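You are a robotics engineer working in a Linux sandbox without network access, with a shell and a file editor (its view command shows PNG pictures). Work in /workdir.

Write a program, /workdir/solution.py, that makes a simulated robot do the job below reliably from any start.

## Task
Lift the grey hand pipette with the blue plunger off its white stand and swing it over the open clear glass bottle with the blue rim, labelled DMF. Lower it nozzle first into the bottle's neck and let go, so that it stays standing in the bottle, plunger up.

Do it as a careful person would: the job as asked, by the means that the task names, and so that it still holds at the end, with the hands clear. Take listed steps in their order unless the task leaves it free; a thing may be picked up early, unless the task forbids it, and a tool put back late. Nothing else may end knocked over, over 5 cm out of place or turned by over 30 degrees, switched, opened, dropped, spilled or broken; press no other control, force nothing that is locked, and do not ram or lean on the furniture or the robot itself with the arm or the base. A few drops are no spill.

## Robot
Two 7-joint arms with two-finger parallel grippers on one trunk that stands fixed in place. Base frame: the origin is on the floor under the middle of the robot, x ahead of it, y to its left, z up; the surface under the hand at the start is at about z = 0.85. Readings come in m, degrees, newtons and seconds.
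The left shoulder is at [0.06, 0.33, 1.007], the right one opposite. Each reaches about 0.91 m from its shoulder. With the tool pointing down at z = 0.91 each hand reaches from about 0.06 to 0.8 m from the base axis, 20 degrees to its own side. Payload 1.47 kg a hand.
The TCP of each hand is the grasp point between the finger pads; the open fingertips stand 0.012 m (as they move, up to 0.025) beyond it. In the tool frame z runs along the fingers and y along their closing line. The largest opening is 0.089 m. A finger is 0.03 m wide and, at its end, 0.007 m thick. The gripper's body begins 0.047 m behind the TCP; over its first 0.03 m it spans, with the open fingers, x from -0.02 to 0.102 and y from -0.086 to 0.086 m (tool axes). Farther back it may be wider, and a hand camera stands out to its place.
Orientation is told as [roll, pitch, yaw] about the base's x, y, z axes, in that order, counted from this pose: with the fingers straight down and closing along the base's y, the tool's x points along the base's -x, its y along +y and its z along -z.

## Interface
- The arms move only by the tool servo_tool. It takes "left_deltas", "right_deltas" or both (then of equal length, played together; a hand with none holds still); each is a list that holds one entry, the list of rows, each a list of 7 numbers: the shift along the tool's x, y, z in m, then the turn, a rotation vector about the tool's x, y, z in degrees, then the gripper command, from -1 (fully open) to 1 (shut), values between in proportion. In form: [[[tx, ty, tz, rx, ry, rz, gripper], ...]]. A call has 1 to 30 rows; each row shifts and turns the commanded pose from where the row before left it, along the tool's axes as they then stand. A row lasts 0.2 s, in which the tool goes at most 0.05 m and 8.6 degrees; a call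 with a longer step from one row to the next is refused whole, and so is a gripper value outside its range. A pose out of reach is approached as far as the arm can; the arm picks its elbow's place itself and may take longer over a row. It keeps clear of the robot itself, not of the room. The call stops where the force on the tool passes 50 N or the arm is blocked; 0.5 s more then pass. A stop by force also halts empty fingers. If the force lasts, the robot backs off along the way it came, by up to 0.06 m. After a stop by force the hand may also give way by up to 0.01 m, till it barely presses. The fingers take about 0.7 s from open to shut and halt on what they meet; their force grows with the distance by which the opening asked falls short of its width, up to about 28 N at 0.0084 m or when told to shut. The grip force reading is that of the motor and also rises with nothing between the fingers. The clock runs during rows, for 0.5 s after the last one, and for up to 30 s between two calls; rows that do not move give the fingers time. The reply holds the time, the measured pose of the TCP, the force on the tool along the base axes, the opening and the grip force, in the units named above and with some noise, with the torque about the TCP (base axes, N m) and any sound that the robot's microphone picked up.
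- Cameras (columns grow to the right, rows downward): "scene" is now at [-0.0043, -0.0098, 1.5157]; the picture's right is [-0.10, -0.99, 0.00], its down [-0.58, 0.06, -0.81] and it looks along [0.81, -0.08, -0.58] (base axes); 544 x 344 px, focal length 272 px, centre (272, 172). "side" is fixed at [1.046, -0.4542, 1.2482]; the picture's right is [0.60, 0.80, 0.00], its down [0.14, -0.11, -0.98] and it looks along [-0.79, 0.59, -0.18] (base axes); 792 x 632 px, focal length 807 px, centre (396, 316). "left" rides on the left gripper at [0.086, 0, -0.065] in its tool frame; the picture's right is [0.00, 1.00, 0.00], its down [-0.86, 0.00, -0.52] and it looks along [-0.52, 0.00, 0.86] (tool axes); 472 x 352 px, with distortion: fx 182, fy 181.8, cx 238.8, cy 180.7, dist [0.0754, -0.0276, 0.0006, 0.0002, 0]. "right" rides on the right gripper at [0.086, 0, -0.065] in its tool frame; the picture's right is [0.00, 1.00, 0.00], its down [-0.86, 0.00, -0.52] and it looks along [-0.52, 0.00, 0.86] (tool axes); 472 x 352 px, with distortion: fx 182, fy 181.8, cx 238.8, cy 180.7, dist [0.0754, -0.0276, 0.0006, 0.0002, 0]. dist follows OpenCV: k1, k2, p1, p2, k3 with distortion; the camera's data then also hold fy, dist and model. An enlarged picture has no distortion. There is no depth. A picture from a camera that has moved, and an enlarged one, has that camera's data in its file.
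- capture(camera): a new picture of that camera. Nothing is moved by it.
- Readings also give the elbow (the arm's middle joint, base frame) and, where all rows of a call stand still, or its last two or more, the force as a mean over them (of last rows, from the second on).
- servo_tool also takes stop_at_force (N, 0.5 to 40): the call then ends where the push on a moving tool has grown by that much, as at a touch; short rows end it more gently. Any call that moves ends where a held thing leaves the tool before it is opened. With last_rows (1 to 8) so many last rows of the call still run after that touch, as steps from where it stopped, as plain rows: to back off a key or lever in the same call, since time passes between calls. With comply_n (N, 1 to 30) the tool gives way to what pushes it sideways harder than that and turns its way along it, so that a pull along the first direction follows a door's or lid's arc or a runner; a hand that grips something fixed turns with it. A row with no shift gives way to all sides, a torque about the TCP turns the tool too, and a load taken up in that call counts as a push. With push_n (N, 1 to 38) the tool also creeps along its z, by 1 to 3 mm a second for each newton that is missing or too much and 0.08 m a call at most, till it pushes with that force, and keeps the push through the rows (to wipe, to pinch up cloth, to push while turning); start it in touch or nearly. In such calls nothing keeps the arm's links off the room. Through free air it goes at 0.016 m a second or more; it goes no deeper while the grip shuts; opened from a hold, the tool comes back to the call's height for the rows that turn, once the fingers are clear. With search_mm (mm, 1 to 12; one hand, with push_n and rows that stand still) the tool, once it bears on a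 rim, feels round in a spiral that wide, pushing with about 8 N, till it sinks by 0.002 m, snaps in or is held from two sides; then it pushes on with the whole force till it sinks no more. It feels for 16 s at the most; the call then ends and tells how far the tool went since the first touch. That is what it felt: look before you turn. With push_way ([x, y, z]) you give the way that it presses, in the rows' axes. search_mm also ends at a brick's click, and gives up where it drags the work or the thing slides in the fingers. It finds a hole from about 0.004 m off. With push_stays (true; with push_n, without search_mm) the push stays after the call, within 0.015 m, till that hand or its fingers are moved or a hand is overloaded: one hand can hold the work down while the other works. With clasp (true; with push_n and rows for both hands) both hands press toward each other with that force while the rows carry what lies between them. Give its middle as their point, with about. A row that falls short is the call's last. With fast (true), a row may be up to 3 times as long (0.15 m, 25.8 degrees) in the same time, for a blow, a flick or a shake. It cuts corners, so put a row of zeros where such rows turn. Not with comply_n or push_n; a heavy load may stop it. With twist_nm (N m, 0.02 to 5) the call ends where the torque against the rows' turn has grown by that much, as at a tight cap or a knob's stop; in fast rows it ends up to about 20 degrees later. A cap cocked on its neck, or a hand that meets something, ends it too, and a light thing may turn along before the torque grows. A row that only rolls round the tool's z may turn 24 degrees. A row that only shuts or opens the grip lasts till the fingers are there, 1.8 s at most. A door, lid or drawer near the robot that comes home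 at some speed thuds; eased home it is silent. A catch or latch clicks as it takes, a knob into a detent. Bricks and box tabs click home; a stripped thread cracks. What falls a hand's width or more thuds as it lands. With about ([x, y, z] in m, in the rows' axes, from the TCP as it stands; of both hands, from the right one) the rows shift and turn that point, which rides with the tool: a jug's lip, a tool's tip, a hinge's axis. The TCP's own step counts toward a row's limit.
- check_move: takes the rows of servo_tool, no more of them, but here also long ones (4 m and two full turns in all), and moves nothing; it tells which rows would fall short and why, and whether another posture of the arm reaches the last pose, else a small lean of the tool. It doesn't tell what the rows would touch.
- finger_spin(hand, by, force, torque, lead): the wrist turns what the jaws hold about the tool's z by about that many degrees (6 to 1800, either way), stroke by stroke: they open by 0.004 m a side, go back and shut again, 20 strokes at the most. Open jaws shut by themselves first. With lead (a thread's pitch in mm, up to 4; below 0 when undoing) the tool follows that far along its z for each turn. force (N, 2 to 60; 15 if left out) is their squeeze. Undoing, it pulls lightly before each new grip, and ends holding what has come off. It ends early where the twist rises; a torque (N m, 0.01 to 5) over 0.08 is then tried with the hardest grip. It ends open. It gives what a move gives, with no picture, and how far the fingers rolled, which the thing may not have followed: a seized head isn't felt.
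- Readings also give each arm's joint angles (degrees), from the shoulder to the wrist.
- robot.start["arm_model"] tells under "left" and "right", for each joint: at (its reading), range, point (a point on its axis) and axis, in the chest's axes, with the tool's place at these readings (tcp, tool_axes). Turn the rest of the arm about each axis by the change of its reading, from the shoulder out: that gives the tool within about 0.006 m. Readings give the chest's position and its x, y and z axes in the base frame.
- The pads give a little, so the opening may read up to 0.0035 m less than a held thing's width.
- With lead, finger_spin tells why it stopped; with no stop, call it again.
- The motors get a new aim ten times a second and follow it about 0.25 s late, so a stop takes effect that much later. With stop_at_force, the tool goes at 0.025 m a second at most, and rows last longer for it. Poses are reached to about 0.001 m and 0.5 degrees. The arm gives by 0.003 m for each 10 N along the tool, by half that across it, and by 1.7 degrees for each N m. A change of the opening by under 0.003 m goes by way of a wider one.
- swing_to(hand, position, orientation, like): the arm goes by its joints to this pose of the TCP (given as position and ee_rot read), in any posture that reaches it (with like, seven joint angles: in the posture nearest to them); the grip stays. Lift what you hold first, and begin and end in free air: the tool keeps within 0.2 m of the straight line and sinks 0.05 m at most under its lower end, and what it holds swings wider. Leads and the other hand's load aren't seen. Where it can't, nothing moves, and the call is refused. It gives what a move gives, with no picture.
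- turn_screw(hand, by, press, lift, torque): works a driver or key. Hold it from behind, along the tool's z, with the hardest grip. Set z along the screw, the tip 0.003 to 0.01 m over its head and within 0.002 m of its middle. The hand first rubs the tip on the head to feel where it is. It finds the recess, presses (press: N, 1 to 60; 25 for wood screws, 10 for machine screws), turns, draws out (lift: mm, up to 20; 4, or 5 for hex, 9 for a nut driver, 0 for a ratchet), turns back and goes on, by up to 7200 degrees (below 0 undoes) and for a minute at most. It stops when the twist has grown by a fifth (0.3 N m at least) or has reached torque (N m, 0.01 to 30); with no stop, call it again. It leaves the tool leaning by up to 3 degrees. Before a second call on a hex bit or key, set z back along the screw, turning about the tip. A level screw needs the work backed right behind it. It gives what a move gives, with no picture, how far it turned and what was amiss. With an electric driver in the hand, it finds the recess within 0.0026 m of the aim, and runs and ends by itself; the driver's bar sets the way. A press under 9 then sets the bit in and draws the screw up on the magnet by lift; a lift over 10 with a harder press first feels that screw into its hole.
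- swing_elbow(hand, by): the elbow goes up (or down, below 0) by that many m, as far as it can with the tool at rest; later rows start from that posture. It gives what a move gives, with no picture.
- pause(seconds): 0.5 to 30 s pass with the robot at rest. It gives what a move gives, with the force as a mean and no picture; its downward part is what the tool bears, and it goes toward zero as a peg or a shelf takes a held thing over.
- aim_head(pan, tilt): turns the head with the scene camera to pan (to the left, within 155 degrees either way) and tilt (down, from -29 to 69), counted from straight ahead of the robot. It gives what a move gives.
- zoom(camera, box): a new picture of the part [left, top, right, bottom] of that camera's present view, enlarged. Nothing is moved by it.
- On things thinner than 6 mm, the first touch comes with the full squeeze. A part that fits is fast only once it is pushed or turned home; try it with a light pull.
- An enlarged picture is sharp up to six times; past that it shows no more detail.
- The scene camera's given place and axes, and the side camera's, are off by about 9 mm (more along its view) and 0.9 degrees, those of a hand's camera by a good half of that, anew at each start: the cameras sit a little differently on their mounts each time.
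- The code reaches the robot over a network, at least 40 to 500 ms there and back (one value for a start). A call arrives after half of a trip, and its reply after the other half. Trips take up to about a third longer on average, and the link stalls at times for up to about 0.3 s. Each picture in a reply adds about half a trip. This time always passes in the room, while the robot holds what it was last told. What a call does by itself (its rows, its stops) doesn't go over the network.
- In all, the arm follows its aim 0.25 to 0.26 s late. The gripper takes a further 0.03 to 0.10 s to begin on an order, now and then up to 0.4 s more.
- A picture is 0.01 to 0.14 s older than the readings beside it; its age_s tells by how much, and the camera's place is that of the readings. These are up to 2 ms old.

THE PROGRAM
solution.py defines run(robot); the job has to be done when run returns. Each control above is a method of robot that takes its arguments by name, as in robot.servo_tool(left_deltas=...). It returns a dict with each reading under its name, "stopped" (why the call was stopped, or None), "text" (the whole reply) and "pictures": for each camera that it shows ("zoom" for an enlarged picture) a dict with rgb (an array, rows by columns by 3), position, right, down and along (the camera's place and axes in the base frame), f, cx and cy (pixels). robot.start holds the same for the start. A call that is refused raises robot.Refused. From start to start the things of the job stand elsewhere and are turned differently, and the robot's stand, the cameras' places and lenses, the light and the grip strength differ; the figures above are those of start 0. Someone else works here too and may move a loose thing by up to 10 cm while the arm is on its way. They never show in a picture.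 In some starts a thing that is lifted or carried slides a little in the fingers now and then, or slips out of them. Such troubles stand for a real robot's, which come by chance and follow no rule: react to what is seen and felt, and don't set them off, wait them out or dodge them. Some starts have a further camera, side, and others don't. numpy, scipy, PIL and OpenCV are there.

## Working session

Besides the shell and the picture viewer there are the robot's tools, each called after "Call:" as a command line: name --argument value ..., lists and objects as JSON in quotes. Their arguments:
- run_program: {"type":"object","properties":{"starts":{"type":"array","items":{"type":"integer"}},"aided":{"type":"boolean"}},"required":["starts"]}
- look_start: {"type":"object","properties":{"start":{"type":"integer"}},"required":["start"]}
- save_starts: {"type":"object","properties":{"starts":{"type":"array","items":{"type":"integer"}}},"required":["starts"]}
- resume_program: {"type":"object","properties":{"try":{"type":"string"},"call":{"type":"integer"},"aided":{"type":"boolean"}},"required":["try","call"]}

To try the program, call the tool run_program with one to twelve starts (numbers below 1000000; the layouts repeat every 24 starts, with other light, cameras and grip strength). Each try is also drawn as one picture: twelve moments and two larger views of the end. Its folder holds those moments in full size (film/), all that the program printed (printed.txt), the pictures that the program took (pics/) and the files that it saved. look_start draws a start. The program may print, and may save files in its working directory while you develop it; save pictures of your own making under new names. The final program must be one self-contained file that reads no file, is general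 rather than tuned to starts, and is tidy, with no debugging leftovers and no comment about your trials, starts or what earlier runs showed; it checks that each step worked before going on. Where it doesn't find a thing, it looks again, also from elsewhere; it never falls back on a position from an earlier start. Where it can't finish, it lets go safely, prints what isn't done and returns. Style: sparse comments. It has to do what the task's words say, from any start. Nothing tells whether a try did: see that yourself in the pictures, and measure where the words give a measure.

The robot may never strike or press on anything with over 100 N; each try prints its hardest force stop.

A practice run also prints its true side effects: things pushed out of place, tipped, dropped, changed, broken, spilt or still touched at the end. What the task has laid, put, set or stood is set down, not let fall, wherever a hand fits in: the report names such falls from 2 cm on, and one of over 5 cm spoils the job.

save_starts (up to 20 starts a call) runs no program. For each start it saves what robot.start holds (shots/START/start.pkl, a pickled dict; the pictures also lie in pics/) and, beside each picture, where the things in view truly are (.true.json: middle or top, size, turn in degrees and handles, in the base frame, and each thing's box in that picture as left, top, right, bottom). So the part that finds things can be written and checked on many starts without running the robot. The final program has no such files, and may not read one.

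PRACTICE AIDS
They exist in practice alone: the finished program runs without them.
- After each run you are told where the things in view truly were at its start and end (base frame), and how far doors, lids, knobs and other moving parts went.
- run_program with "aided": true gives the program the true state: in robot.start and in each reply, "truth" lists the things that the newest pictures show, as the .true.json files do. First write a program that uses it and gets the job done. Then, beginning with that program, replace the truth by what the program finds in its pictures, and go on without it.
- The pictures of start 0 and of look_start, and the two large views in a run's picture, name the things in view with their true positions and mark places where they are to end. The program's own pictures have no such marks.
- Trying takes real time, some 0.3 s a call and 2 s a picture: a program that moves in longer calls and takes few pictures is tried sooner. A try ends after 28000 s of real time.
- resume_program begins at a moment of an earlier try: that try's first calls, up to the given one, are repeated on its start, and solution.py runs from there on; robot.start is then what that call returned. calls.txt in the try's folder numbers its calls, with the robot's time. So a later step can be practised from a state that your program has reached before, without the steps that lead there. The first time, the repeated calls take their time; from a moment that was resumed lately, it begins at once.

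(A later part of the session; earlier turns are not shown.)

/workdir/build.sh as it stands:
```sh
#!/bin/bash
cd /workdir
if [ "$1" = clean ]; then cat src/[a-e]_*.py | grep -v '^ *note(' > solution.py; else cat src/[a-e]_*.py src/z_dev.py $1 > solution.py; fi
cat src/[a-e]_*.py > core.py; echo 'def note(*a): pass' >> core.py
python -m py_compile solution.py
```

```bash
cd /workdir && ./build.sh clean && wc solution.py && python -m pyflakes solution.py; python -c "import solution"; cat solution.py | head -420
```

```text
 1189  6226 54064 solution.py
"""Takes the hand pipette off its stand and leaves it standing in the open DMF bottle."""

from collections import namedtuple
from itertools import product

import cv2
import numpy as np
from scipy.ndimage import gaussian_filter1d, map_coordinates
from scipy.optimize import least_squares
from scipy.spatial.transform import Rotation

UP = np.array([0.0, 0.0, 1.0])
BENCH = 0.85
FIXED = 1e-5  # the give of a quantity that a fit has to leave alone

# Labware, in m. The pipette's place is the middle of its collar's underside.
FORK_HEIGHT = 0.2145
RIM_HEIGHT = 0.142
PIPETTE_LENGTH = 0.171
BODY_WIDTH = 0.021
COLLAR_RADIUS = 0.01664
LYING_SLOPE = 5.0
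RACK_TOP = BENCH + 0.125

# Level fingers hold the body under the fork. They carry it tipped up a little,
# so that a pipette that slides comes to hang on them by its collar.
BITE = 0.005
GRIP_BELOW = 0.031
CARRY_TILT = -7.0
LEAN = 8.0
FULL_WIDTH = 0.089
APPROACH_WIDTH = 0.045
RELEASE_WIDTH = 0.052
CARRY_HEIGHT = BENCH + 0.39

# Joint angles to set out from; they are the same for both arms.
POSTURES = np.radians([[64, -45, -14, 131, -55, 49, 55], [40, -43, 0, 134, -36, 38, 43],
                       [88, -51, -24, 130, -70, 64, 63]])

# The tool's tilt at which the held pipette is upright; how far the grasp point then lies
# under the collar, and how far short of the pipette's axis.
Hold = namedtuple("Hold", "tilt below short", defaults=(0.0, GRIP_BELOW, 0.0))
LOWEST_HOLD = Hold(0.0, -0.045, -0.025)

# A thing's place and axis, and the share of its outline that the picture bore out.
Sighting = namedtuple("Sighting", "place axis met", defaults=(0.0,))


class Setback(Exception):
    """A step did not work; `cost` is how much of the robot's patience that uses up."""

    def __init__(self, what, cost=1):
        super().__init__(what)
        self.cost = cost


def unit(v):
    return v / np.linalg.norm(v, axis=-1, keepdims=True)


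def turn(rotvec):
    return Rotation.from_rotvec(rotvec).as_matrix()


def heading(yaw):
    y = np.radians(yaw)
    return np.stack([np.cos(y), np.sin(y), np.zeros_like(y)], axis=-1)


def axes_along(axis):
    across = unit(np.cross(axis, [0.6, 0.48, -0.64]))
    return np.c_[across, np.cross(axis, across), axis]


def surest(sightings, enough=0.75):
    """The first sighting that is good enough, else the best of them all, else None."""
    best = None
    for seen in filter(None, sightings):
        if seen.met > enough:
            return seen
        if not best or seen.met > best.met:
            best = seen
    return best


def fingertip(width):
    """How far the fingertips stand beyond the TCP at this opening."""
    return np.sqrt(0.055 ** 2 - (width / 2 - 0.009) ** 2) - 0.030


# ---------------------------------------------------------------- seeing

def circle(radius, z, n=72):
    return radius * heading(np.arange(n) * 360 / n) + z * UP


def disc(radius, low, high, fillet):
    rings = []
    for a in np.radians([0, 22, 45, 68, 90]):
        r, dz = radius - fillet * (1 - np.cos(a)), fillet * (1 - np.sin(a))
        rings += [circle(r, low + dz), circle(r, high - dz)]
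    return np.vstack(rings)


def camera_pose(picture):
    return np.array(picture["position"]), np.c_[picture["right"], picture["down"], picture["along"]]


class View:
    """An undistorted picture with the pose of its camera."""

    def __init__(self, picture, position, axes):
        self.f = picture["f"]
        self.centre = np.array([picture["cx"], picture["cy"]]) - 0.5
        self.position, self.axes = position, axes
        r, g, b = np.moveaxis(cv2.GaussianBlur(picture["rgb"].astype(np.float32), (0, 0), 0.7), 2, 0)
        self.light = (r + g + b) / 3
        self.chroma = b - (r + g) / 2
        strength = (b - np.maximum(r, g)) / (b + 20)
        # The loose screw caps are a deeper, redder blue than collar and rim.
        self.blue = ((strength > 0.2) & (g - r > 0.18 * (b - r))).astype(np.uint8)

    def project(self, points):
        d = (points - self.position) @ self.axes
        return self.centre + self.f * d[..., :2] / d[..., 2:]

    def on_level(self, pixel, level, normal):
        ray = self.axes @ np.r_[(pixel - self.centre) / self.f, 1.0]
        return self.position + ray * (level - self.position @ normal) / min(ray @ normal, -1e-3)

    @staticmethod
    def sample(image, pixels):
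        return map_coordinates(image, [pixels[..., 1], pixels[..., 0]], order=1, cval=np.nan)

    def edges(self, image, pixels, normals, reach, step):
        """Where the image drops most along each normal, and whether it drops by `step`."""
        t = np.arange(-reach - 3, reach + 3.01, 0.5)
        values = self.sample(image, pixels[:, None] + t[None, :, None] * normals[:, None])
        drop = -np.nan_to_num(gaussian_filter1d(values, 1.5, axis=1, order=1))
        k = 6 + drop[:, 6:-6].argmax(axis=1)
        i = np.arange(len(k))
        a, b, c = drop[i, k - 1], drop[i, k], drop[i, k + 1]
        shift = t[k] + np.clip(0.25 * (a - c) / np.minimum(a - 2 * b + c, -1e-6), -0.5, 0.5)
        return pixels + shift[:, None] * normals, values[i, k - 6] - values[i, k + 6] > step


class Shape:
    """A blue thing made of convex parts, with a round hole or without."""

    def __init__(self, parts, least_met, hole=None):
        self.parts, self.least_met, self.hole = parts, least_met, hole

    def template(self, view, place, axes):
        polygons = [cv2.convexHull(view.project(place + p @ axes.T).astype(np.float32))[:, 0]
                    for p in self.parts]
        low, high = np.vstack(polygons).min(axis=0), np.vstack(polygons).max(axis=0)
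        band = max(2, int(0.14 * (high - low).max()))
        corner = np.floor(low) - band - 1
        inside = np.zeros(tuple((high - corner + band + 2).astype(int))[::-1], np.uint8)
        for p in polygons:
            cv2.fillPoly(inside, [np.round((p - corner) * 16).astype(np.int32)], 1, shift=4)
        around = cv2.dilate(inside, np.ones((2 * band + 1,) * 2, np.uint8))
        if self.hole is not None:
            p = view.project(place + self.hole @ axes.T)
            cv2.fillPoly(inside, [np.round((p - corner) * 16).astype(np.int32)], 0, shift=4)
        around = around - inside
        weights = inside / max(inside.sum(), 1) - 1.5 * around / around.sum()
        return weights.astype(np.float32), corner

    def search(self, view, stances, normal):
        """Scores up to 1 and sightings, best first. `stances` pairs the levels along `normal` and axes to try."""
        _, _, stats, middles = cv2.connectedComponentsWithStats(view.blue)
        found = []
        for ((x, y, w, h, area), middle), (level, axis) in product(zip(stats[1:], middles[1:]), stances):
            place = view.on_level(middle, level, normal)
            depth = (place - view.position) @ view.axes[:, 2]
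            if not 0.045 < depth < 1.5 or area < 4e-5 * (view.f / depth) ** 2:
                continue
            weights, corner = self.template(view, place, axes_along(axis))
            pad = max(weights.shape)
            window = np.pad(view.blue, pad)[y:y + h + 2 * pad, x:x + w + 2 * pad]
            match = cv2.matchTemplate(window.astype(np.float32), weights, cv2.TM_CCORR)
            _, score, _, best = cv2.minMaxLoc(match)
            shift = np.array(best) + [x - pad, y - pad] - corner
            found.append((score, Sighting(view.on_level(view.project(place) + shift, level, normal), axis)))
        return sorted(found, key=lambda f: -f[0])

    def outline(self, view, place, axes):
        normals = circle(1, 0, 40)[:, :2]
        points = [p[(view.project(place + p @ axes.T) @ normals.T).argmax(axis=0)] for p in self.parts]
        outward = [normals] * len(points)
        if self.hole is not None:
            uv = view.project(place + self.hole @ axes.T)
            points.append(self.hole[(uv @ normals.T).argmax(axis=0)])
            outward.append(-normals)
        return np.vstack(points), np.vstack(outward)

    def fit(self, view, guess, sink, lean):
        """Fits the outline to the picture; height and lean give way by about `sink` and `lean`."""
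        place, axes = guess.place, axes_along(guess.axis)
        spread = np.array([0.02, 0.02, sink, lean, lean])
        x = np.zeros(5)

        def placed(x):
            return place + x[:3], axes @ turn([x[3], x[4], 0])

        def misfit(x, points, seen, normals):
            p, a = placed(x)
            return ((view.project(p + points @ a.T) - seen) * normals).sum(axis=1)

        scale = view.f / np.linalg.norm(place - view.position)
        for reach in (0.003, 0.002, 0.001, 0.0006):
            p, a = placed(x)
            points, normals = self.outline(view, p, a)
            seen, ok = view.edges(view.chroma, view.project(p + points @ a.T), normals,
                                  max(2.0, reach * scale), 22)
            if ok.sum() < 12:
                return guess
            data = points[ok], seen[ok], normals[ok]
            x = least_squares(lambda x: np.r_[misfit(x, *data), x / spread], x,
                              loss="cauchy", f_scale=0.35, x_scale=spread).x
            if np.linalg.norm(x[:3]) > 0.3 * view.f / scale:
                return guess
        met = (np.abs(misfit(x, *data)) < max(1.0, 0.0004 * scale)).sum() / len(points)
        p, a = placed(x)
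        return Sighting(p, a[:, 2], met)


HEAD = Shape([disc(COLLAR_RADIUS, 0.0, 0.01105, 0.0021), disc(0.00826, 0.0273, 0.03324, 0.0019)], 0.52)
COLLAR, KNOB = (Shape([part], 0.55) for part in HEAD.parts)
RIM = Shape([disc(0.02215, -0.00285, 0.0, 0.0003)], 0.42, hole=circle(0.01787, 0.0))

# A fallen pipette has its nozzle on the bench, and lies on its collar or leans on something.
FALLEN = [(BENCH + 0.002 + PIPETTE_LENGTH * np.sin(slope), np.cos(slope) * heading(yaw) + np.sin(slope) * UP)
          for slope in np.radians([LYING_SLOPE, 22, 42, 65]) for yaw in range(0, 360, 15)]


def finger_lines(width):
    """Points on the fingers' visible edges in the tool frame, with their tangents."""
    tip, rows = fingertip(width), []
    for side in (-1, 1):
        y = side * width / 2
        rows += [[x, y, tip - 0.0007, side, 0, 0] for x in np.linspace(-0.009, 0.009, 8)]
        rows += [[-0.0154, y, tip - d, 0, 0, side] for d in np.linspace(0.006, 0.026, 8)]
        rows += [[0.015, y + side * d, tip - 0.0018, 0, 1, 0] for d in np.linspace(0.003, 0.0056, 4)]
    rows = np.array(rows)
    return rows[:, :3], rows[:, 3:]


def fit_mount(shots, position, axes):
    """The hand camera's true place on the tool, from pictures of the fingers.

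    `shots` pairs each picture with its opening. Also returns the share of edges met."""
    spread = np.r_[[0.005] * 3, [np.radians(0.5)] * 3]
    views = [(View(picture, position, axes), *finger_lines(width)) for picture, width in shots]

    def misfit(x, data):
        out = []
        for view, points, seen, normals in data:
            view.position, view.axes = position + x[:3], turn(x[3:]) @ axes
            out.append(((view.project(points) - seen) * normals).sum(axis=1))
        return np.concatenate(out)

    x = np.zeros(6)
    for reach in (0.016, 0.008, 0.003, 0.001):
        data = []
        for view, points, tangents in views:
            view.position, view.axes = position + x[:3], turn(x[3:]) @ axes
            uv = view.project(points)
            along = unit(view.project(points + 1e-4 * tangents) - uv)
            normals = np.c_[along[:, 1], -along[:, 0]]
            dark = -view.light if reach < 0.002 else -80 * np.log(view.light + 20)
            seen, ok = view.edges(dark, uv, normals, reach * view.f / 0.12, 25)
            data.append((view, points[ok], seen[ok], normals[ok]))
        x = least_squares(lambda x: np.r_[misfit(x, data), x / spread], x,
                          loss="soft_l1", f_scale=0.7, x_scale=spread).x
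    met = (np.abs(misfit(x, data)) < 1.5).sum() / sum(len(v[1]) for v in views)
    return position + x[:3], turn(x[3:]) @ axes, met


def plate_yaw(view, stand):
    """The way into the fork, from the white foot plate under it, and the share of its edge met."""
    s = np.linspace(-0.8, 0.8, 12)
    one = np.ones_like(s)
    square = np.vstack([np.c_[one, s], np.c_[-one, s], np.c_[s, one], np.c_[s, -one]])
    outward = np.trunc(square)
    yaws = np.arange(-89.0, 90.0)
    ahead, left = heading(yaws)[:, None], heading(yaws + 90)[:, None]
    whiteness = []
    for margin in (-0.004, 0.006):
        xy = square * [0.06, 0.05] + margin * outward
        points = stand - (FORK_HEIGHT - 0.008) * UP + xy[:, :1] * ahead + xy[:, 1:] * left
        whiteness.append(view.sample(view.chroma / (view.light + 20), view.project(points)))
    met = np.clip(np.nan_to_num(whiteness[0] - whiteness[1]) / 0.06, 0, 1).mean(axis=1)
    met = gaussian_filter1d(met, 3, mode="wrap")
    return yaws[met.argmax()], met.max()


# ---------------------------------------------------------------- planning

def tool_axes(yaw, tilt):
    """Tool axes with the fingers toward `yaw` and dipped by `tilt`, the camera on top."""
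    yaw, tilt = np.broadcast_arrays(yaw, np.radians(tilt))
    cos, sin = np.cos(tilt)[..., None], np.sin(tilt)[..., None]
    x, z = sin * heading(yaw) + cos * UP, cos * heading(yaw) - sin * UP
    return np.stack([x, np.cross(z, x), z], axis=-1)


def pose(point, yaw, tilt=0.0):
    """The grasp point, yaw and tilt in one row, or in one row for each of many."""
    out = np.empty(np.broadcast_shapes(np.shape(point)[:-1], np.shape(yaw)) + (5,))
    out[..., :3], out[..., 3], out[..., 4] = point, yaw, tilt
    return out


def at_height(poses, z):
    poses = poses.copy()
    poses[..., 2] = z
    return poses


def backed_off(poses, by):
    poses = poses.copy()
    poses[..., :3] -= by * tool_axes(poses[..., 3], poses[..., 4])[..., 2]
    return poses


def tcp_of(poses):
    return backed_off(poses, BITE)[..., :3], tool_axes(poses[..., 3], poses[..., 4])


def between(a, b, step, angle):
    d = np.abs(b - a)
    n = max(np.linalg.norm(d[..., :3], axis=-1).max() / step, d[..., 3:].sum(axis=-1).max() / angle)
    return np.linspace(a, b, int(n) + 2)[1:]


def finger_depth(tilt):
    """How far the shut fingers' lowest corner lies under the grasp point."""
    tilt = np.radians(tilt)
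    return 0.015 * np.abs(np.cos(tilt)) + (fingertip(BODY_WIDTH) - BITE) * np.abs(np.sin(tilt))


def carry_height(hold):
    return CARRY_HEIGHT + max(0.0, GRIP_BELOW - hold.below)


def fetch_route(stand, facing, yaw):
    """Three poses to look from, the grasp, and the way over the fork's lips, out and up."""
    grasp, ahead = stand - GRIP_BELOW * UP, heading(yaw)
    lifted = grasp + 0.0063 * UP
    out = lifted - 0.056 * heading(facing)
    tipped = pose(out + 0.02 * UP, yaw, CARRY_TILT)
    return [pose(grasp - 0.125 * ahead + 0.175 * UP, yaw, 20), pose(grasp - 0.11 * ahead + 0.04 * UP, yaw, 8),
            pose(grasp - 0.065 * ahead, yaw), pose(grasp, yaw),
            pose(lifted, yaw), pose(out, yaw), tipped, at_height(tipped, CARRY_HEIGHT)]


def in_neck(rim, yaw, hold, height, lean):
    """The pose, so high over the rim, that puts the pipette's axis through the neck, leaning away from the hand."""
    ahead = (height + 0.008) * np.tan(np.radians(lean)) - hold.short / np.cos(np.radians(lean))
    return pose(rim + height * UP + ahead * heading(yaw), yaw, hold.tilt + lean)


def delivery_route(rim, yaw, hold):
    """Over the bottle, nozzle at its mouth, shaft in, body in; then back and up.

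    The last lean keeps the wrist above the racks."""
    entry = in_neck(rim, yaw, hold, PIPETTE_LENGTH + 0.02 - hold.below, np.clip(CARRY_TILT - hold.tilt, -LEAN, LEAN))
    tilt = hold.tilt + LEAN
    wrist = RACK_TOP + 0.054 - min(length * np.sin(np.radians(tilt)) for length in (0.14, 0.26))
    down = in_neck(rim, yaw, hold, max(0.044 - hold.below, 0.0025 + finger_depth(tilt), wrist - rim[2]), LEAN)
    back = backed_off(down, 0.065 - hold.short)
    return [at_height(entry, carry_height(hold)), entry, in_neck(rim, yaw, hold, 0.11 - hold.below, 0.0), down,
            back, at_height(back, CARRY_HEIGHT)]


def midway(start, goal, nod):
    middle = (start + goal) / 2
    middle[..., 4] += nod
    return middle


def side_views(rim, hold):
    """Poses from which the hand's camera sees the bottle beside the fingers."""
    yaw, aside = np.array(list(product(np.arange(-120.0, 121.0, 30.0), (-45, 45)))).T
    return at_height(pose(rim - 0.33 * heading(yaw + aside), yaw, CARRY_TILT), carry_height(hold))


def bench_route(start, low, hover):
    """Turns the hand in free air, goes over the place at the height `hover`, and down to `low`."""
    turned = low.copy()
    turned[..., :3] = start[0], start[1], BENCH + 0.32
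    return [(start + turned) / 2, turned, at_height(low, hover), low]


def bench_grasp(fallen, hold):
    """The pose that has this hold on a fallen pipette; past a tilt of 90 the camera faces the nozzle's way."""
    yaw, slope = np.degrees([np.arctan2(fallen.axis[1], fallen.axis[0]), np.arcsin(fallen.axis[2])])
    yaw, tilt = (yaw + 180, hold.tilt - 90 + slope) if hold.tilt > 90 else (yaw, hold.tilt + 90 - slope)
    point = fallen.place - hold.below * fallen.axis
    point[2] = max(point[2], BENCH + 0.002 + finger_depth(tilt))
    return pose(point, yaw, tilt)


# Holds to try on a fallen pipette, best first. Only the first two suit the bottle.
BENCH_HOLDS = [Hold(0.0, 0.028), Hold(15.0, 0.04)] + [
    Hold(tilt, below) for below in (0.055, 0.03, 0.08) for tilt in (0.0, 180.0, -30.0, 150.0)]

# An obstacle; the first `spared` balls of the arm, counted from the held pipette on, may touch it.
Box = namedtuple("Box", "middle yaw half spared", defaults=(0,))
FINGER_BALLS, HAND_BALLS = 16, 19


def room_boxes(stand, on_bench=False):
    """The mast, the bench, and the labware beyond the stand."""
    return [Box(np.zeros(3), 0.0, [0.04, 0.04, 1.6]),
            Box(np.zeros(3), 0.0, [2, 2, BENCH + 0.01], FINGER_BALLS),
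            Box(np.array([stand[0] + 1.05, 0, 0]), 0.0, [1, 2, RACK_TOP], HAND_BALLS if on_bench else 6)]
python3.13: No module named pyflakes
```

```bash
cd /workdir && sed -n 420,800p solution.py
```

```text
def stand_box(stand, facing):
    return Box(stand + 0.011 * heading(facing) - 0.11 * UP, facing, [0.035, 0.023, 0.115])


def bottle_box(rim):
    return Box(rim - 0.07 * UP, 0.0, [0.025, 0.025, 0.07])


# The hand's yaw over the bottle, how far it nods on the way there to spare the wrist a twist,
# and how far the elbow is then raised.
NODS = np.array([0.0, 25.0, 45.0])
DELIVERIES = np.array(list(product(np.arange(-120.0, 121.0, 10.0), NODS, (0.0, 0.06, 0.12))))


class Arm:
    """Kinematics of one arm, for many postures at a time."""

    def __init__(self, start, hand):
        model, self.side = start["arm_model"][hand], 1 if hand == "left" else -1
        chest, origin = np.array(start["chest axes"]), np.array(start["chest position"])
        self.zero, self.limits = np.radians(model["at"]), np.radians(model["range"])
        self.limits[3, 1] = np.radians(170)  # folded further, the wrist nears the shoulder
        self.points = np.array(model["point"]) @ chest + origin
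        self.axes = unit(np.array(model["axis"]) @ chest)
        self.tcp = np.array(model["tcp"]) @ chest + origin
        self.tool = (np.array(model["tool_axes"]) @ chest).T

    def forward(self, q):
        r, t = np.tile(np.eye(3), (len(q), 1, 1)), np.zeros((len(q), 3))
        points, axes = [], []
        for point, axis, angle in zip(self.points, self.axes, (q - self.zero).T):
            points.append(r @ point + t)
            axes.append(r @ axis)
            r = r @ turn(angle[:, None] * axis)
            t = points[-1] - r @ point
        return r @ self.tcp + t, r @ self.tool, np.stack(points, axis=1), np.stack(axes, axis=1)

    def solve(self, q, poses, elbow_height=None):
        """The postures that the servo finds from `q` on, and whether they reach the poses."""
        goal, goal_axes = tcp_of(poses)
        for _ in range(4 if elbow_height is None else 20):
            tcp, tool, points, axes = self.forward(q)
            twist = Rotation.from_matrix(goal_axes @ tool.swapaxes(1, 2)).as_rotvec()
            error = np.c_[goal - tcp, 0.3 * twist]
            jt = np.concatenate([np.cross(axes, tcp[:, None] - points), 0.3 * axes], axis=2)
            if elbow_height is not None:
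                rise = np.cross(axes, points[:, 3:4] - points)[..., 2] * (np.arange(7) < 3)
                jt = np.dstack([jt, rise])
                error = np.c_[error, np.clip(elbow_height - points[:, 3, 2], -0.015, 0.015)]
            normal = jt.swapaxes(1, 2) @ jt + 1e-4 * np.eye(error.shape[1])
            step = (jt @ np.linalg.solve(normal, error[..., None]))[..., 0]
            q = q + step / np.maximum(1, np.abs(step).max(axis=1, keepdims=True) / 0.3)
        return q, np.linalg.norm(error, axis=1) < 0.001

    def balls(self, q, width, holds):
        """Centres and radii of balls that cover the held pipette and the arm up to the elbow."""
        tcp, tool, points, axes = self.forward(q)
        tilt, below, short = holds.T[..., None]
        along = below - np.linspace(-0.025, PIPETTE_LENGTH - 0.005, 6)
        load = along[..., None] * heading(-tilt)[..., [0, 2, 1]] + (BITE + short)[..., None] * UP
        finger = [(0.002, 0.018, 0.006), (0.002, 0.0, 0.006), (0.005, -0.016, 0.008),
                  (0.019, -0.04, 0.015), (0.024, -0.063, 0.018)]
        body = [(0.08, 0, -0.07, 0.035), (0.01, 0, -0.095, 0.05), (0, 0, -0.15, 0.048),
                (0, 0, -0.2, 0.048), (0, 0, -0.255, 0.05)]
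        hand = np.array([(0, side * (width / 2 + y), z, r) for y, z, r in finger for side in (-1, 1)] + body)
        # From the wrist back along the forearm, and out along the axes of wrist and elbow.
        links = np.array([(0, -0.03, 0, 0.045), (0, 0.055, 0, 0.04), (0.06, 0.06, 0, 0.035), (0.12, 0.04, 0, 0.04),
                          (0.18, 0, 0, 0.047), (0.26, 0, 0, 0.05), (0.33, 0, 0.075, 0.052), (0.33, 0, -0.02, 0.05)])
        elbow = points[:, 3:4] + np.array([[-0.06], [0.075]]) * self.side * axes[:, 3:4]
        centres = [tcp[:, None] + part @ tool.swapaxes(1, 2) for part in (load, hand[:, :3])]
        centres += [points[:, 4:5] + self.side * links[:, :3] @ axes[:, [4, 5, 3]], elbow]
        return np.concatenate(centres, axis=1), np.r_[[0.008] * 6, hand[:, 3], links[:, 3], 0.052, 0.052]

    def follow(self, q, route, boxes, width, hold=Hold(), room=0.025):
        """The last postures along these routes, and the least room that each leaves (below 0: no way)."""
        q, room, holds = q.copy(), room + np.zeros(len(q)), np.broadcast_to(hold, (len(q), 3))
        route = [np.broadcast_to(poses, (len(q), 5)) for poses in route]
        for poses in np.vstack([between(a, b, 0.04, 12) for a, b in zip(route, route[1:])]):
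            live = room > 0
            if not live.any():
                break
            q[live], reached = self.solve(q[live], poses[live])
            slack = np.minimum(q[live] - self.limits[:, 0], self.limits[:, 1] - q[live]).min(axis=1)
            gaps = [room[live], np.where(reached, 0.1 * slack, -1)]
            centres, radii = self.balls(q[live], width, holds[live])
            for box in boxes:
                beyond = np.abs((centres - box.middle) @ turn(np.radians(box.yaw) * UP)) - box.half
                gaps.append((np.linalg.norm(np.maximum(beyond, 0), axis=2) - radii)[:, box.spared:].min(axis=1))
            room[live] = np.min(gaps, axis=0)
        return q, room

    def rate_deliveries(self, q, starts, boxes, rim, hold=Hold(), room=(0.025,)):
        """For each posture, the merit of each of the DELIVERIES (below 0: no way)."""
        yaw, nod, lift = np.tile(DELIVERIES, (len(q), 1)).T
        q, starts, room = (np.repeat(each, len(DELIVERIES), 0) for each in (q, starts, room))
        route = delivery_route(rim, yaw, hold)
        q, room = self.follow(q, [starts, midway(starts, route[0], nod), route[0]], boxes, BODY_WIDTH, hold, room)
        q, raised = self.solve(q, route[0], self.forward(q)[2][:, 3, 2] + lift)
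        q, room = self.follow(q, route, boxes, RELEASE_WIDTH, hold, np.where(raised, room, -1))
        merit = room + 0.025 - 2e-5 * np.abs(yaw - starts[:, 3]) - 4e-4 * nod - 0.04 * lift
        return np.where(room > 0.001, merit, -1).reshape(-1, len(DELIVERIES))

    def plan_fetch(self, postures, start, stand, facing, rim):
        """The merit of the best way to do it all (below 0: none), its posture and its grasp yaw."""
        q, yaw = postures.repeat(3, 0), np.tile(facing + np.array([-18.0, 0.0, 18.0]), len(postures))
        route = [start] + fetch_route(stand, facing, yaw)
        q, room = self.follow(q, route, room_boxes(stand) + [bottle_box(rim)], APPROACH_WIDTH)
        merits = self.rate_deliveries(q, route[-1], room_boxes(stand) + [stand_box(stand, facing)], rim, room=room)
        choice = (merits[:, ~DELIVERIES[:, 1:].any(axis=1)] > 0).sum(axis=1)
        merit = merits.max(axis=1) + 2e-4 * choice + room - 5e-5 * np.abs(yaw - facing)
        best = merit.argmax()
        return merit[best], postures[best // 3], yaw[best]

    def plan_carry(self, posture, start, goal, boxes, hold):
        """The poses that lead through free air to the goal, with a nod where that gives more room."""
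        middles = midway(np.tile(start, (len(NODS), 1)), goal, NODS)
        _, room = self.follow(posture.repeat(len(NODS), 0), [start, middles, goal], boxes, BODY_WIDTH, hold)
        best = (room - 4e-4 * NODS).argmax()
        return [middles[best], goal] if best else [goal]

    def plan_bench(self, posture, start, lows, holds, boxes):
        """For each low pose with its hold, the room on the best route there, and that route."""
        lap, hover = np.tile(list(product((0, -360), BENCH + np.array([0.28, 0.22, 0.16]))), (len(lows), 1)).T
        lows, holds = np.repeat(lows, 6, 0), np.repeat(holds, 6, 0)
        lows[:, 3] = start[3] + (lows[:, 3] - start[3]) % 360 + lap
        route = bench_route(start, lows, hover)
        _, room = self.follow(posture.repeat(len(lows), 0), [start] + route, boxes, APPROACH_WIDTH, holds)
        merit = room + 0.02 * hover - 1e-5 * np.abs(lows[:, 3] - start[3])
        best = merit.reshape(-1, 6).argmax(axis=1) + np.arange(0, len(lows), 6)
        return room[best], np.stack(route, axis=1)[best]


# ---------------------------------------------------------------- the robot

class Link:
    """The robot with its latest readings."""

    def __init__(self, robot):
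        self.robot, self.readings = robot, dict(robot.start)

    def call(self, control, **arguments):
        try:
            reply = getattr(self.robot, control)(**arguments)
        except self.robot.Refused as refusal:
            raise Setback(f"{control} was refused: {refusal}") from None
        self.readings.update(reply)
        return reply


class Camera:
    """A camera that zooms in on places."""

    def __init__(self, link, name):
        self.link, self.name = link, name
        self.lens = link.robot.start["pictures"][name]
        self.shift, self.twist = np.zeros(3), np.eye(3)

    def given_pose(self):
        return camera_pose(self.lens)

    def zoom(self, box):
        return self.link.call("zoom", camera=self.name, box=[int(v) for v in box])["pictures"]["zoom"]

    def local(self, point):
        position, axes = self.given_pose()
        return ((point - position) @ axes - self.shift) @ self.twist

    def bearing(self, point):
        """The ray to a point that was seen; a later calibration does not change it."""
        return self.given_pose()[1] @ unit(self.local(point))

    def look(self, point, half):
        """An enlarged view of what lies within `half` of the point; None where that is out of view."""
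        x, y, depth = self.local(point)
        height, width = self.lens["rgb"].shape[:2]
        if depth < 0.03:
            return None
        middle = np.array([self.lens["cx"], self.lens["cy"]]) + self.lens["f"] * np.array([x, y]) / depth
        if not (0 < middle[0] < width and 0 < middle[1] < height):
            return None
        size = np.clip(self.lens["f"] * half / depth, height / 12, height / 2) * np.array([width / height, 1])
        middle = np.clip(middle, size, [width, height] - size)
        picture = self.zoom([*(middle - size), *(middle + size)])
        position, axes = camera_pose(picture)
        return View(picture, position + axes @ self.shift, axes @ self.twist)

    def find(self, shape, around, half, sink=0.02, lean=FIXED, stances=None, normal=UP):
        """A sighting of the shape within about `half` of `around`, or None; by default upright at that height."""
        stances = stances or [(around[2], UP)]
        view = self.look(around, half)
        found = shape.search(view, stances, normal) if view else []
        if half < 0.07:
            fits = [shape.fit(view, guess, sink, lean) for score, guess in found[:5] if score > 0.25]
            seen = max(fits, key=lambda fit: fit.met, default=None)
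            return seen if seen and seen.met > shape.least_met else None
        spots = []
        for score, guess in found:
            fresh = all(np.linalg.norm(view.project(guess.place) - view.project(spot)) > 15 for spot in spots)
            if score > 0.2 and fresh and np.linalg.norm(guess.place - around) < 2 * half:
                spots.append(guess.place)
        return surest(self.find(shape, spot, 0.05, sink, lean, stances, normal) for spot in spots[:3])


class Head(Camera):
    def aim(self, pan, tilt):
        self.link.call("aim_head", pan=pan, tilt=tilt)
        self.lens = self.link.call("capture", camera=self.name)["pictures"][self.name]


class Hand(Camera):
    """An arm with its gripper and camera."""

    def __init__(self, link, name):
        super().__init__(link, name)
        self.side = 1 if name == "left" else -1
        self.arm = Arm(link.robot.start, name)
        self.command, self.hold, self.width_when_shown = -1.0, Hold(), None
        self.mount, self.edges_met = self.on_tool(self.lens), 0.6
        self.parking, self.parked = pose([0.34, 0.43 * self.side, 1.32], 180.0 - 18 * self.side, 130.0), None
        self.staging = pose([0.43, 0.1 * self.side, 1.25], -15.0 * self.side, 30.0)
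        self.showing = pose([0.43, -0.19 * self.side, 1.33], -35.0 * self.side, CARRY_TILT)
        self.lookout = pose([0.58, 0.26 * self.side, 1.25], -30.0 * self.side, 25.0)

    def read(self, what):
        return np.array(self.link.readings[f"{self.name}_{what}"])

    def tool(self):
        axes = Rotation.from_euler("xyz", self.read("ee_rot"), degrees=True).as_matrix() * [-1, 1, -1]
        return self.read("position"), axes

    def on_tool(self, picture):
        (tcp, axes), (position, camera_axes) = self.tool(), camera_pose(picture)
        return axes.T @ (position - tcp), axes.T @ camera_axes

    def given_pose(self):
        tcp, axes = self.tool()
        return tcp + axes @ self.mount[0], axes @ self.mount[1]

    def pose(self):
        tcp, axes = self.tool()
        return pose(tcp + BITE * axes[:, 2], np.degrees(np.arctan2(axes[0, 1], -axes[1, 1])),
                    np.degrees(np.arctan2(-axes[2, 2], axes[2, 0])))

    def posture(self):
        return np.radians(self.read("joint angles"))[None]

    def holds(self):
        return self.command == 1 and 0.004 < self.read("grip_width") < 2 * COLLAR_RADIUS + 0.005

    def holds_body(self):
        return self.holds() and abs(self.read("grip_width") - BODY_WIDTH) < 0.005

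    def servo(self, rows, **options):
        return self.link.call("servo_tool", **{f"{self.name}_deltas": [rows]}, **options)["stopped"]

    def grip(self, width):
        self.command, self.width_when_shown = float(1 - 2 * width / FULL_WIDTH), None
        for _ in range(2):
            if not self.servo([[0.0] * 6 + [self.command]] * 2):
                break

    def glide(self, goal, step, **options):
        """Goes straight toward the pose. Returns how far from it the hand ends."""
        start, (tcp, axes), rows = self.pose(), self.tool(), []
        start[3] += 360 * round((goal[3] - start[3]) / 360)
        for next_tcp, next_axes in zip(*tcp_of(between(start, goal, step, 6))):
            twist = Rotation.from_matrix(axes.T @ next_axes).as_rotvec(degrees=True)
            rows.append(np.r_[(next_tcp - tcp) @ axes, twist, self.command].tolist())
            tcp, axes = next_tcp, next_axes
        rows += [[0.0] * 6 + [self.command]] * 2
        for first in range(0, len(rows), 30):
            if self.servo(rows[first:first + 30], **options):
                break
        return np.linalg.norm(self.pose()[:3] - goal[:3])

    def move(self, goal, step=0.035, within=0.005):
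        held = self.holds()
        for _ in range(2):
            off = self.glide(goal, step)
            if held and not self.holds():
                raise Setback("the pipette slipped out of the fingers")
            if off < within or self.link.readings["stopped"]:
                break
        if off > 0.01:
            raise Setback(f"the {self.name} hand stopped {off:.3f} m short")

    def swing(self, goal, posture):
        tcp, axes = tcp_of(goal)
        angles = Rotation.from_matrix(axes * [-1, 1, -1]).as_euler("xyz", degrees=True)
        self.link.call("swing_to", hand=self.name, position=tcp.tolist(), orientation=angles.tolist(),
                       like=np.degrees(posture).tolist())
        if np.linalg.norm(self.pose()[:3] - goal[:3]) > 0.02:
            raise Setback(f"the {self.name} arm did not finish its swing")

    def load(self):
        """Where the hold puts the pipette."""
        up, _, ahead = (self.tool()[1] @ turn([0, np.radians(self.hold.tilt), 0])).T
        return Sighting(self.pose()[:3] + self.hold.below * up + self.hold.short * ahead, up)

    def set_hold(self, seen):
        offset, (x, y, z) = seen.place - self.pose()[:3], self.tool()[1].T
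        self.hold = Hold(np.degrees(np.arctan2(-seen.axis @ z, seen.axis @ x)),
                         offset @ seen.axis, offset @ np.cross(seen.axis, y))

    def inspect(self):
        """Measures how the pipette sits in the fingers. Returns its sighting, or None where that is in doubt."""
        if self.width_when_shown is not None:
            return self.load() if abs(self.read("grip_width") - self.width_when_shown) < 0.001 else None
        for _ in range(3):
            collar, up, _ = self.load()
            stances = [(collar[2] - slid, turn(lean * self.tool()[1][:, 1]) @ up)
                       for slid in (-0.008, 0, 0.008, 0.016) for lean in (-0.2, 0, 0.2)]
            seen = (self.find(HEAD, collar + 0.008 * up, 0.04, lean=0.2, stances=stances)
                    or self.find(HEAD, collar, 0.07, lean=0.2, stances=stances))
            if not seen or not self.holds():
                return None
            self.set_hold(seen)
            if np.linalg.norm(seen.place - collar) < 0.005:
                return seen
        return None

    def park(self):
        """Takes the hand out of the head's view and the other arm's way, its camera toward the bench."""
        if self.parked is None:
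            self.command = 0.8
            self.move(self.parking, 0.045)
            self.parked = self.posture()[0]
        elif np.linalg.norm(self.pose()[:3] - self.parking[:3]) > 0.05:
            self.swing(self.parking, self.parked)

    def calibrate(self):
        """Finds how the camera really sits on the hand from its view of the fingers, and leaves them ajar."""
        if self.edges_met > 0.9:
            self.grip(APPROACH_WIDTH)
            return
        shots = []
        for width, span in ((FULL_WIDTH, 0.72), (APPROACH_WIDTH, 0.5)):
            self.grip(width)
            middle = np.array([self.lens["cx"], self.lens["cy"] + 0.36 * self.lens["f"]])
            size = span * self.lens["f"] * np.array([1, 0.72])
            shots.append((self.zoom([*(middle - size), *(middle + size)]), float(self.read("grip_width"))))
        self.mount = self.on_tool(shots[-1][0])
        position, axes, met = fit_mount(shots, *self.mount)
        if met > self.edges_met:
            self.shift, self.twist = (position - self.mount[0]) @ self.mount[1], self.mount[1].T @ axes
            self.edges_met = met


# ---------------------------------------------------------------- the job

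class Job:
    def __init__(self, robot):
        self.link = Link(robot)
        self.head = Head(self.link, "scene")
        self.hands = [Hand(self.link, "left"), Hand(self.link, "right")]
        self.hand = None
        self.stand = self.rim = None
        self.facing = 0.0
        self.taken = self.rim_measured = self.looked_again = False
        self.bearings = {}
        self.way_back = []
        self.delivery_doubts = np.zeros(len(DELIVERIES))
        self.hold_doubts = np.zeros(len(BENCH_HOLDS))

    def holding(self):
        return self.hand is not None and self.hand.holds()

    def idle_hand(self):
        return self.hands[self.hand is self.hands[0]]

    def carry_boxes(self):
        return room_boxes(self.stand) + [stand_box(self.stand, self.facing)]

    def bench_boxes(self):
        return room_boxes(self.stand, on_bench=True) + [stand_box(self.stand, self.facing), bottle_box(self.rim)]

    def delivery_merits(self, hand, posture, start):
        return hand.arm.rate_deliveries(posture, start[None], self.carry_boxes(), self.rim, hand.hold)[0]
```

```bash
cd /workdir && sed -n 800,1189p solution.py
```

```text
    def bring_up(self, hand, posture):
        if self.hand is not None:
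            self.hand.move(self.hand.staging)
        self.hand = hand
        self.idle_hand().park()
        if self.rim is not None:
            self.watch_bottle()
        hand.swing(hand.staging, posture)

    def leave_trail(self):
        self.way_back.append(self.hand.pose())

    def go_along(self, route):
        for goal in route:
            self.leave_trail()
            self.hand.move(goal)

    def retrace(self):
        while self.way_back:
            self.hand.move(self.way_back[-1], 0.025)
            self.way_back.pop()

    def withdraw(self):
        """Takes the working hand up into free air."""
        hand = self.hand
        if hand is None:
            return
        if not hand.holds():
            hand.grip(RELEASE_WIDTH if hand.command < 0 else APPROACH_WIDTH)
            if hand.pose()[2] < BENCH + 0.22:
                hand.glide(backed_off(hand.pose(), 0.06), 0.015, stop_at_force=10)
        self.retrace()
        height = carry_height(hand.hold) if hand.holds() else max(CARRY_HEIGHT, hand.pose()[2])
        if abs(hand.pose()[2] - height) > 0.015:
            hand.move(at_height(hand.pose(), height))

    # ---- finding things

    def viewpoints(self):
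        for hand in self.hands:
            hand.park()
        self.hand = None
        self.head.aim(0, 38)
        yield from (self.head, *self.hands)
        for hand in self.hands:
            self.bring_up(hand, POSTURES[0])
            hand.calibrate()
            yield hand
            hand.move(hand.lookout)
            yield hand

    @staticmethod
    def scan(camera, shape, height, **options):
        return surest(camera.find(shape, np.array([x, y, BENCH + height]), 0.22, **options)
                      for x, y in product((0.65, 0.42), (0.0, 0.35, -0.35)))

    def seen_in_bottle(self, camera):
        rest = np.r_[self.rim[:2], BENCH + 0.003 + PIPETTE_LENGTH]
        seen = camera.find(HEAD, rest, 0.06, sink=0.01, lean=0.3)
        return bool(seen) and np.linalg.norm(seen.place - rest) < 0.03 and seen.axis[2] > 0.9

    def seen_fallen(self, camera):
        seen = self.scan(camera, HEAD, 0.02, lean=0.3, stances=FALLEN)
        return seen if seen and seen.axis[2] < 0.94 else None

    def survey(self):
        """Finds the bottle, and the pipette: "in bottle", "on stand" or "fallen" (with its sighting)."""
        rim = hung = fallen = None
        for camera in self.viewpoints():
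            rim = rim or self.scan(camera, RIM, RIM_HEIGHT)
            if rim:
                self.rim, self.rim_measured = np.r_[rim.place[:2], BENCH + RIM_HEIGHT], False
            if self.taken:
                if self.seen_in_bottle(camera):
                    return "in bottle", None
                hung = hung or camera.find(HEAD, self.stand, 0.06)
                if not (hung or fallen):
                    fallen = self.seen_fallen(camera)
            else:
                hung = hung or self.scan(camera, HEAD, FORK_HEIGHT)
            if rim and hung:
                self.stand = np.r_[hung.place[:2], BENCH + FORK_HEIGHT]
                return "on stand", None
            if rim and fallen:
                return "fallen", fallen
        raise Setback("the pipette was not found" if rim else "the bottle was not found", cost=5)

    def rim_sightings(self):
        """What the working hand's camera sees of the rim from where it is, and then from beside the bottle."""
        hand, views = self.hand, side_views(self.rim, self.hand.hold)
        yield hand.find(RIM, self.rim, 0.14, sink=FIXED)
        for _ in range(4):
            here = hand.pose()
            _, room = hand.arm.follow(hand.posture().repeat(len(views), 0), [here, views],
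                                      self.carry_boxes(), APPROACH_WIDTH, hand.hold)
            if room.max() < 0.01:
                return
            nearest = (np.linalg.norm((views - here) * [1, 1, 1, 0.003, 0], axis=1) + 9 * (room < 0.01)).argmin()
            self.go_along([views[nearest]])
            views = np.delete(views, nearest, 0)
            yield hand.find(RIM, self.rim, 0.14, sink=FIXED)

    def measure_bottle(self):
        seen = surest(self.rim_sightings(), enough=0.6)
        self.retrace()
        if not seen:
            raise Setback("the bottle was not seen", cost=3)
        self.rim, self.rim_measured = seen.place, True

    def watch_bottle(self):
        """For each camera that stands still and sees the bottle, whether that is where it last was."""
        verdicts = []
        for camera in (self.head, self.idle_hand()):
            seen = camera.find(RIM, self.rim, 0.14)
            if seen:
                bearing = camera.bearing(seen.place)
                before, within = self.bearings.get(camera, (camera.bearing(self.rim), 0.05))
                self.bearings[camera] = bearing, 0.0025
                verdicts.append(np.linalg.norm(bearing - before) < within)
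        return verdicts

    # ---- from the stand

    def choose_arm(self):
        """Brings up the arm that does the job with the most room. Returns the grasp yaw and whether it swung."""
        things = self.stand, self.facing, self.rim
        if self.hand is not None:
            stay, _, stay_yaw = self.hand.arm.plan_fetch(self.hand.posture(), self.hand.pose(), *things)
            if stay > 0.055:
                return stay_yaw, False
        plans = [hand.arm.plan_fetch(POSTURES, hand.staging, *things) for hand in self.hands]
        best = int(plans[1][0] > plans[0][0] + 0.003)
        merit, posture, yaw = plans[best]
        if self.hand is not None and stay > max(0, merit - 0.012):
            return stay_yaw, False
        if merit < 0:
            raise Setback("neither arm can take the pipette to the bottle")
        self.bring_up(self.hands[best], posture)
        return yaw, True

    def study(self, yaw):
        """Measures stand and bottle from above the stand's front."""
        hand = self.hand
        hand.move(fetch_route(self.stand, self.facing, yaw)[0])
        hand.calibrate()
        seen = hand.find(HEAD, self.stand, 0.15)
        if not seen:
            raise Setback("the pipette was not seen on its stand")
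        self.stand = seen.place
        facing, met = plate_yaw(hand.look(self.stand - 0.2 * UP, 0.12), self.stand)
        if met > 0.6:
            self.facing = facing
        self.measure_bottle()

    def take(self):
        yaw, _ = self.choose_arm()
        for _ in range(3):
            self.study(yaw)
            yaw, swung = self.choose_arm()
            if not swung:
                break
        else:
            raise Setback("no arm suits the stand and the bottle")
        hand = self.hand
        for stage, step, within in ((1, 0.035, 0.005), (2, 0.025, 0.003), (3, 0.012, 0.0012)):
            hand.move(fetch_route(self.stand, self.facing, yaw)[stage], step, within)
            seen = hand.find(HEAD, self.stand, 0.05)
            if not seen or np.linalg.norm(seen.place - self.stand) > 0.006:
                raise Setback("the pipette is not where it was")
            self.stand = seen.place
        grasp, lifted, out, tipped, up = fetch_route(self.stand, self.facing, yaw)[3:]
        hand.grip(0)
        hand.hold = Hold()
        try:
            if not hand.holds_body():
                raise Setback("the fingers did not close on the pipette")
            hand.move(lifted, within=0.0015)
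            seen = hand.inspect()
            if not seen or seen.place[2] < self.stand[2] + 0.003:
                raise Setback("the pipette did not come up with the fingers")
        except Setback:
            hand.glide(grasp, 0.01)
            hand.grip(APPROACH_WIDTH)
            raise
        self.taken = True
        hand.move(out, 0.015)
        hand.move(tipped)
        hand.move(up)

    # ---- from and to the bench

    def plan_pick(self, hand, posture, start, fallen):
        """The cost of the best hold that this arm can get on the fallen pipette, its number and the route."""
        lows = [bench_grasp(fallen, hold) for hold in BENCH_HOLDS]
        room, routes = hand.arm.plan_bench(posture, start, lows, BENCH_HOLDS, self.bench_boxes())
        cost = np.where(room > 0.002, np.arange(len(lows)) + self.hold_doubts - 200 * room, np.inf)
        return cost.min(), cost.argmin(), routes[cost.argmin()]

    def find_fallen(self, fallen, half):
        return self.hand.find(HEAD, fallen.place, half, lean=0.3, stances=FALLEN + [(fallen.place[2], fallen.axis)])

    def pick_up(self, fallen):
        options = []
        for hand, posture in product(self.hands, POSTURES):
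            hand.hold = Hold()
            delivers = self.delivery_merits(hand, posture[None], hand.staging).max() > 0
            cost = self.plan_pick(hand, posture[None], hand.staging, fallen)[0]
            options.append((cost + 4 * (not delivers), hand, posture))
        _, hand, posture = min(options, key=lambda option: option[0])
        self.bring_up(hand, posture)
        hand.calibrate()
        self.measure_bottle()
        fallen = self.find_fallen(fallen, 0.1) or fallen
        cost, number, route = self.plan_pick(hand, hand.posture(), hand.pose(), fallen)
        if cost == np.inf:
            raise Setback("the fallen pipette is out of reach", cost=5)
        hand.hold = BENCH_HOLDS[number]
        self.hold_doubts += [6 * (abs(hold.below - hand.hold.below) < 0.015) for hold in BENCH_HOLDS]
        self.go_along(route[:-1])
        self.leave_trail()
        for half in (0.1, 0.06):
            fallen = self.find_fallen(fallen, half)
            if not fallen:
                raise Setback("the fallen pipette is not where it was", cost=2)
            hand.move(at_height(bench_grasp(fallen, hand.hold), route[-2][2]), within=0.002)
        if hand.glide(bench_grasp(fallen, hand.hold), 0.01, stop_at_force=2.5) > 0.006:
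            raise Setback("something is in the way of the fallen pipette", cost=3)
        hand.grip(0)
        if not hand.holds_body():
            hand.grip(APPROACH_WIDTH)
            raise Setback("the fingers did not close on the fallen pipette", cost=2)
        self.hold_doubts[:] = 0
        if number > 1:
            self.lay_down()
            raise Setback("the pipette had to be laid down for a better hold")
        self.withdraw()

    def lay_down(self):
        """Lays the held pipette on the free strip of the bench beside the stand."""
        hand = self.hand
        if self.way_back:
            del self.way_back[:2]
            self.retrace()
        else:
            for goal in hand.arm.plan_carry(hand.posture(), hand.pose(), hand.staging, self.carry_boxes(), hand.hold):
                hand.move(goal)
        slope = np.radians(LYING_SLOPE)
        spots = [Sighting(self.stand * [1, 1, 0] + [-0.08, y + 0.07 * way, BENCH + COLLAR_RADIUS],
                          np.array([0, way * np.cos(slope), np.sin(slope)]))
                 for y in (0.22, 0.32, -0.22) for way in (1, -1)]
        lows = [bench_grasp(spot, hand.hold) for spot in spots]
        room, routes = hand.arm.plan_bench(hand.posture(), hand.pose(), lows, [hand.hold] * 6, self.bench_boxes())
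        if room.max() < 0.002:
            raise Setback("there is no place to lay the pipette down")
        route = routes[(room - 0.001 * np.arange(6)).argmax()]
        self.go_along(route[:-1])
        self.leave_trail()
        hand.glide(route[-1], 0.01, stop_at_force=3)
        hand.grip(APPROACH_WIDTH)

    # ---- into the bottle

    def show(self):
        """Measures with the idle hand's camera how the pipette sits in the working hand."""
        hand, witness = self.hand, self.idle_hand()
        hand.hold = LOWEST_HOLD
        self.withdraw()
        self.go_along(hand.arm.plan_carry(hand.posture(), hand.pose(), hand.showing, self.carry_boxes(), hand.hold))
        witness.calibrate()
        middle, normal = hand.pose()[:3], hand.side * hand.tool()[1][:, 1]
        stances = [(middle @ normal, turn(lean * normal) @ UP) for lean in np.radians(np.arange(-45, 46, 15))]
        seen = surest(witness.find(part, middle, 0.09, lean=0.2, stances=stances, normal=normal)
                      for part in (COLLAR, KNOB))
        if not seen:
            self.way_back.clear()
            self.lay_down()
            raise Setback("the pipette had to be laid down for a better hold")
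        hand.set_hold(seen)
        hand.width_when_shown = hand.read("grip_width")

    def check_hold(self):
        seen = self.hand.inspect()
        if seen:
            return seen
        if self.holding():
            self.show()
        raise Setback("the pipette slid in the fingers")

    def check_bottle(self):
        """Whether the bottle was seen in its place."""
        verdicts = self.watch_bottle()
        if not all(verdicts):
            self.rim_measured = False
            raise Setback("the bottle is not where it was")
        return bool(verdicts)

    def go_over_bottle(self):
        """Brings the pipette over the bottle in a posture that can lower it. Returns the hand's yaw."""
        hand = self.hand
        for over in (False, True, True):
            merits = self.delivery_merits(hand, hand.posture(), hand.pose())
            if merits.max() < 0:
                break
            stays = over & (np.abs(DELIVERIES[:, 0] - hand.pose()[3]) < 3)
            best = np.where(merits > 0, merits - self.delivery_doubts + 0.005 * stays, -np.inf).argmax()
            yaw, nod, lift = DELIVERIES[best]
            if stays[best]:
                if lift:
                    self.link.call("swing_elbow", hand=hand.name, by=lift)
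                self.delivery_doubts += 0.003 * (np.abs(DELIVERIES[:, 0] - yaw) < 25)
                self.delivery_doubts += 0.003 * (DELIVERIES[:, 2] <= lift)
                return yaw
            goal = delivery_route(self.rim, yaw, hand.hold)[0]
            if nod:
                hand.move(midway(hand.pose(), goal, nod))
            hand.move(goal)
            self.check_hold()
        self.lay_down()
        raise Setback(f"the {hand.name} arm cannot lower the pipette into the bottle")

    def lower(self, yaw):
        hand = self.hand
        in_place = self.check_bottle()
        self.leave_trail()
        hand.move(delivery_route(self.rim, yaw, hand.hold)[1], 0.025, 0.002)
        if not (self.check_bottle() or in_place or self.looked_again):
            self.rim_measured, self.looked_again = False, True
            raise Setback("the bottle is out of sight", cost=0)
        for stage in (2, 3):
            seen = self.check_hold()
            if np.linalg.norm(np.cross(self.rim - seen.place, seen.axis)) > 0.007:
                raise Setback("the pipette does not point into the neck")
            self.leave_trail()
            off = hand.glide(delivery_route(self.rim, yaw, hand.hold)[stage], 0.012, stop_at_force=4)
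            if off > 0.01 or not hand.holds():
                self.rim_measured, hand.width_when_shown = False, None
                raise Setback("the pipette did not go into the neck")
        self.way_back.clear()

    def put(self):
        hand = self.hand
        self.check_hold()
        if not self.rim_measured:
            self.measure_bottle()
        yaw = self.go_over_bottle()
        self.lower(yaw)
        hand.grip(hand.read("grip_width") + 0.004)
        hand.grip(RELEASE_WIDTH)
        back, up = delivery_route(self.rim, yaw, hand.hold)[4:]
        hand.move(back, 0.012)
        stands = self.seen_in_bottle(hand)
        hand.move(up)
        if not stands:
            raise Setback("the pipette was not seen standing in the bottle")

    def attempt(self):
        self.withdraw()
        if not self.holding():
            state, fallen = self.survey()
            if state == "in bottle":
                return
            if state == "on stand":
                self.take()
            else:
                self.pick_up(fallen)
        self.put()

    def run(self):
        patience = 10
        while patience > 0:
            try:
                self.attempt()
                print("Done: the pipette stands in the bottle.")
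                return
            except Setback as setback:
                print(f"Setback: {setback}.")
                patience -= setback.cost
        try:
            self.withdraw()
            if self.holding():
                self.lay_down()
                self.withdraw()
        except Setback as setback:
            print(f"Setback: {setback}.")
        print("Not done: the pipette does not stand in the bottle.")


def run(robot):
    Job(robot).run()
```

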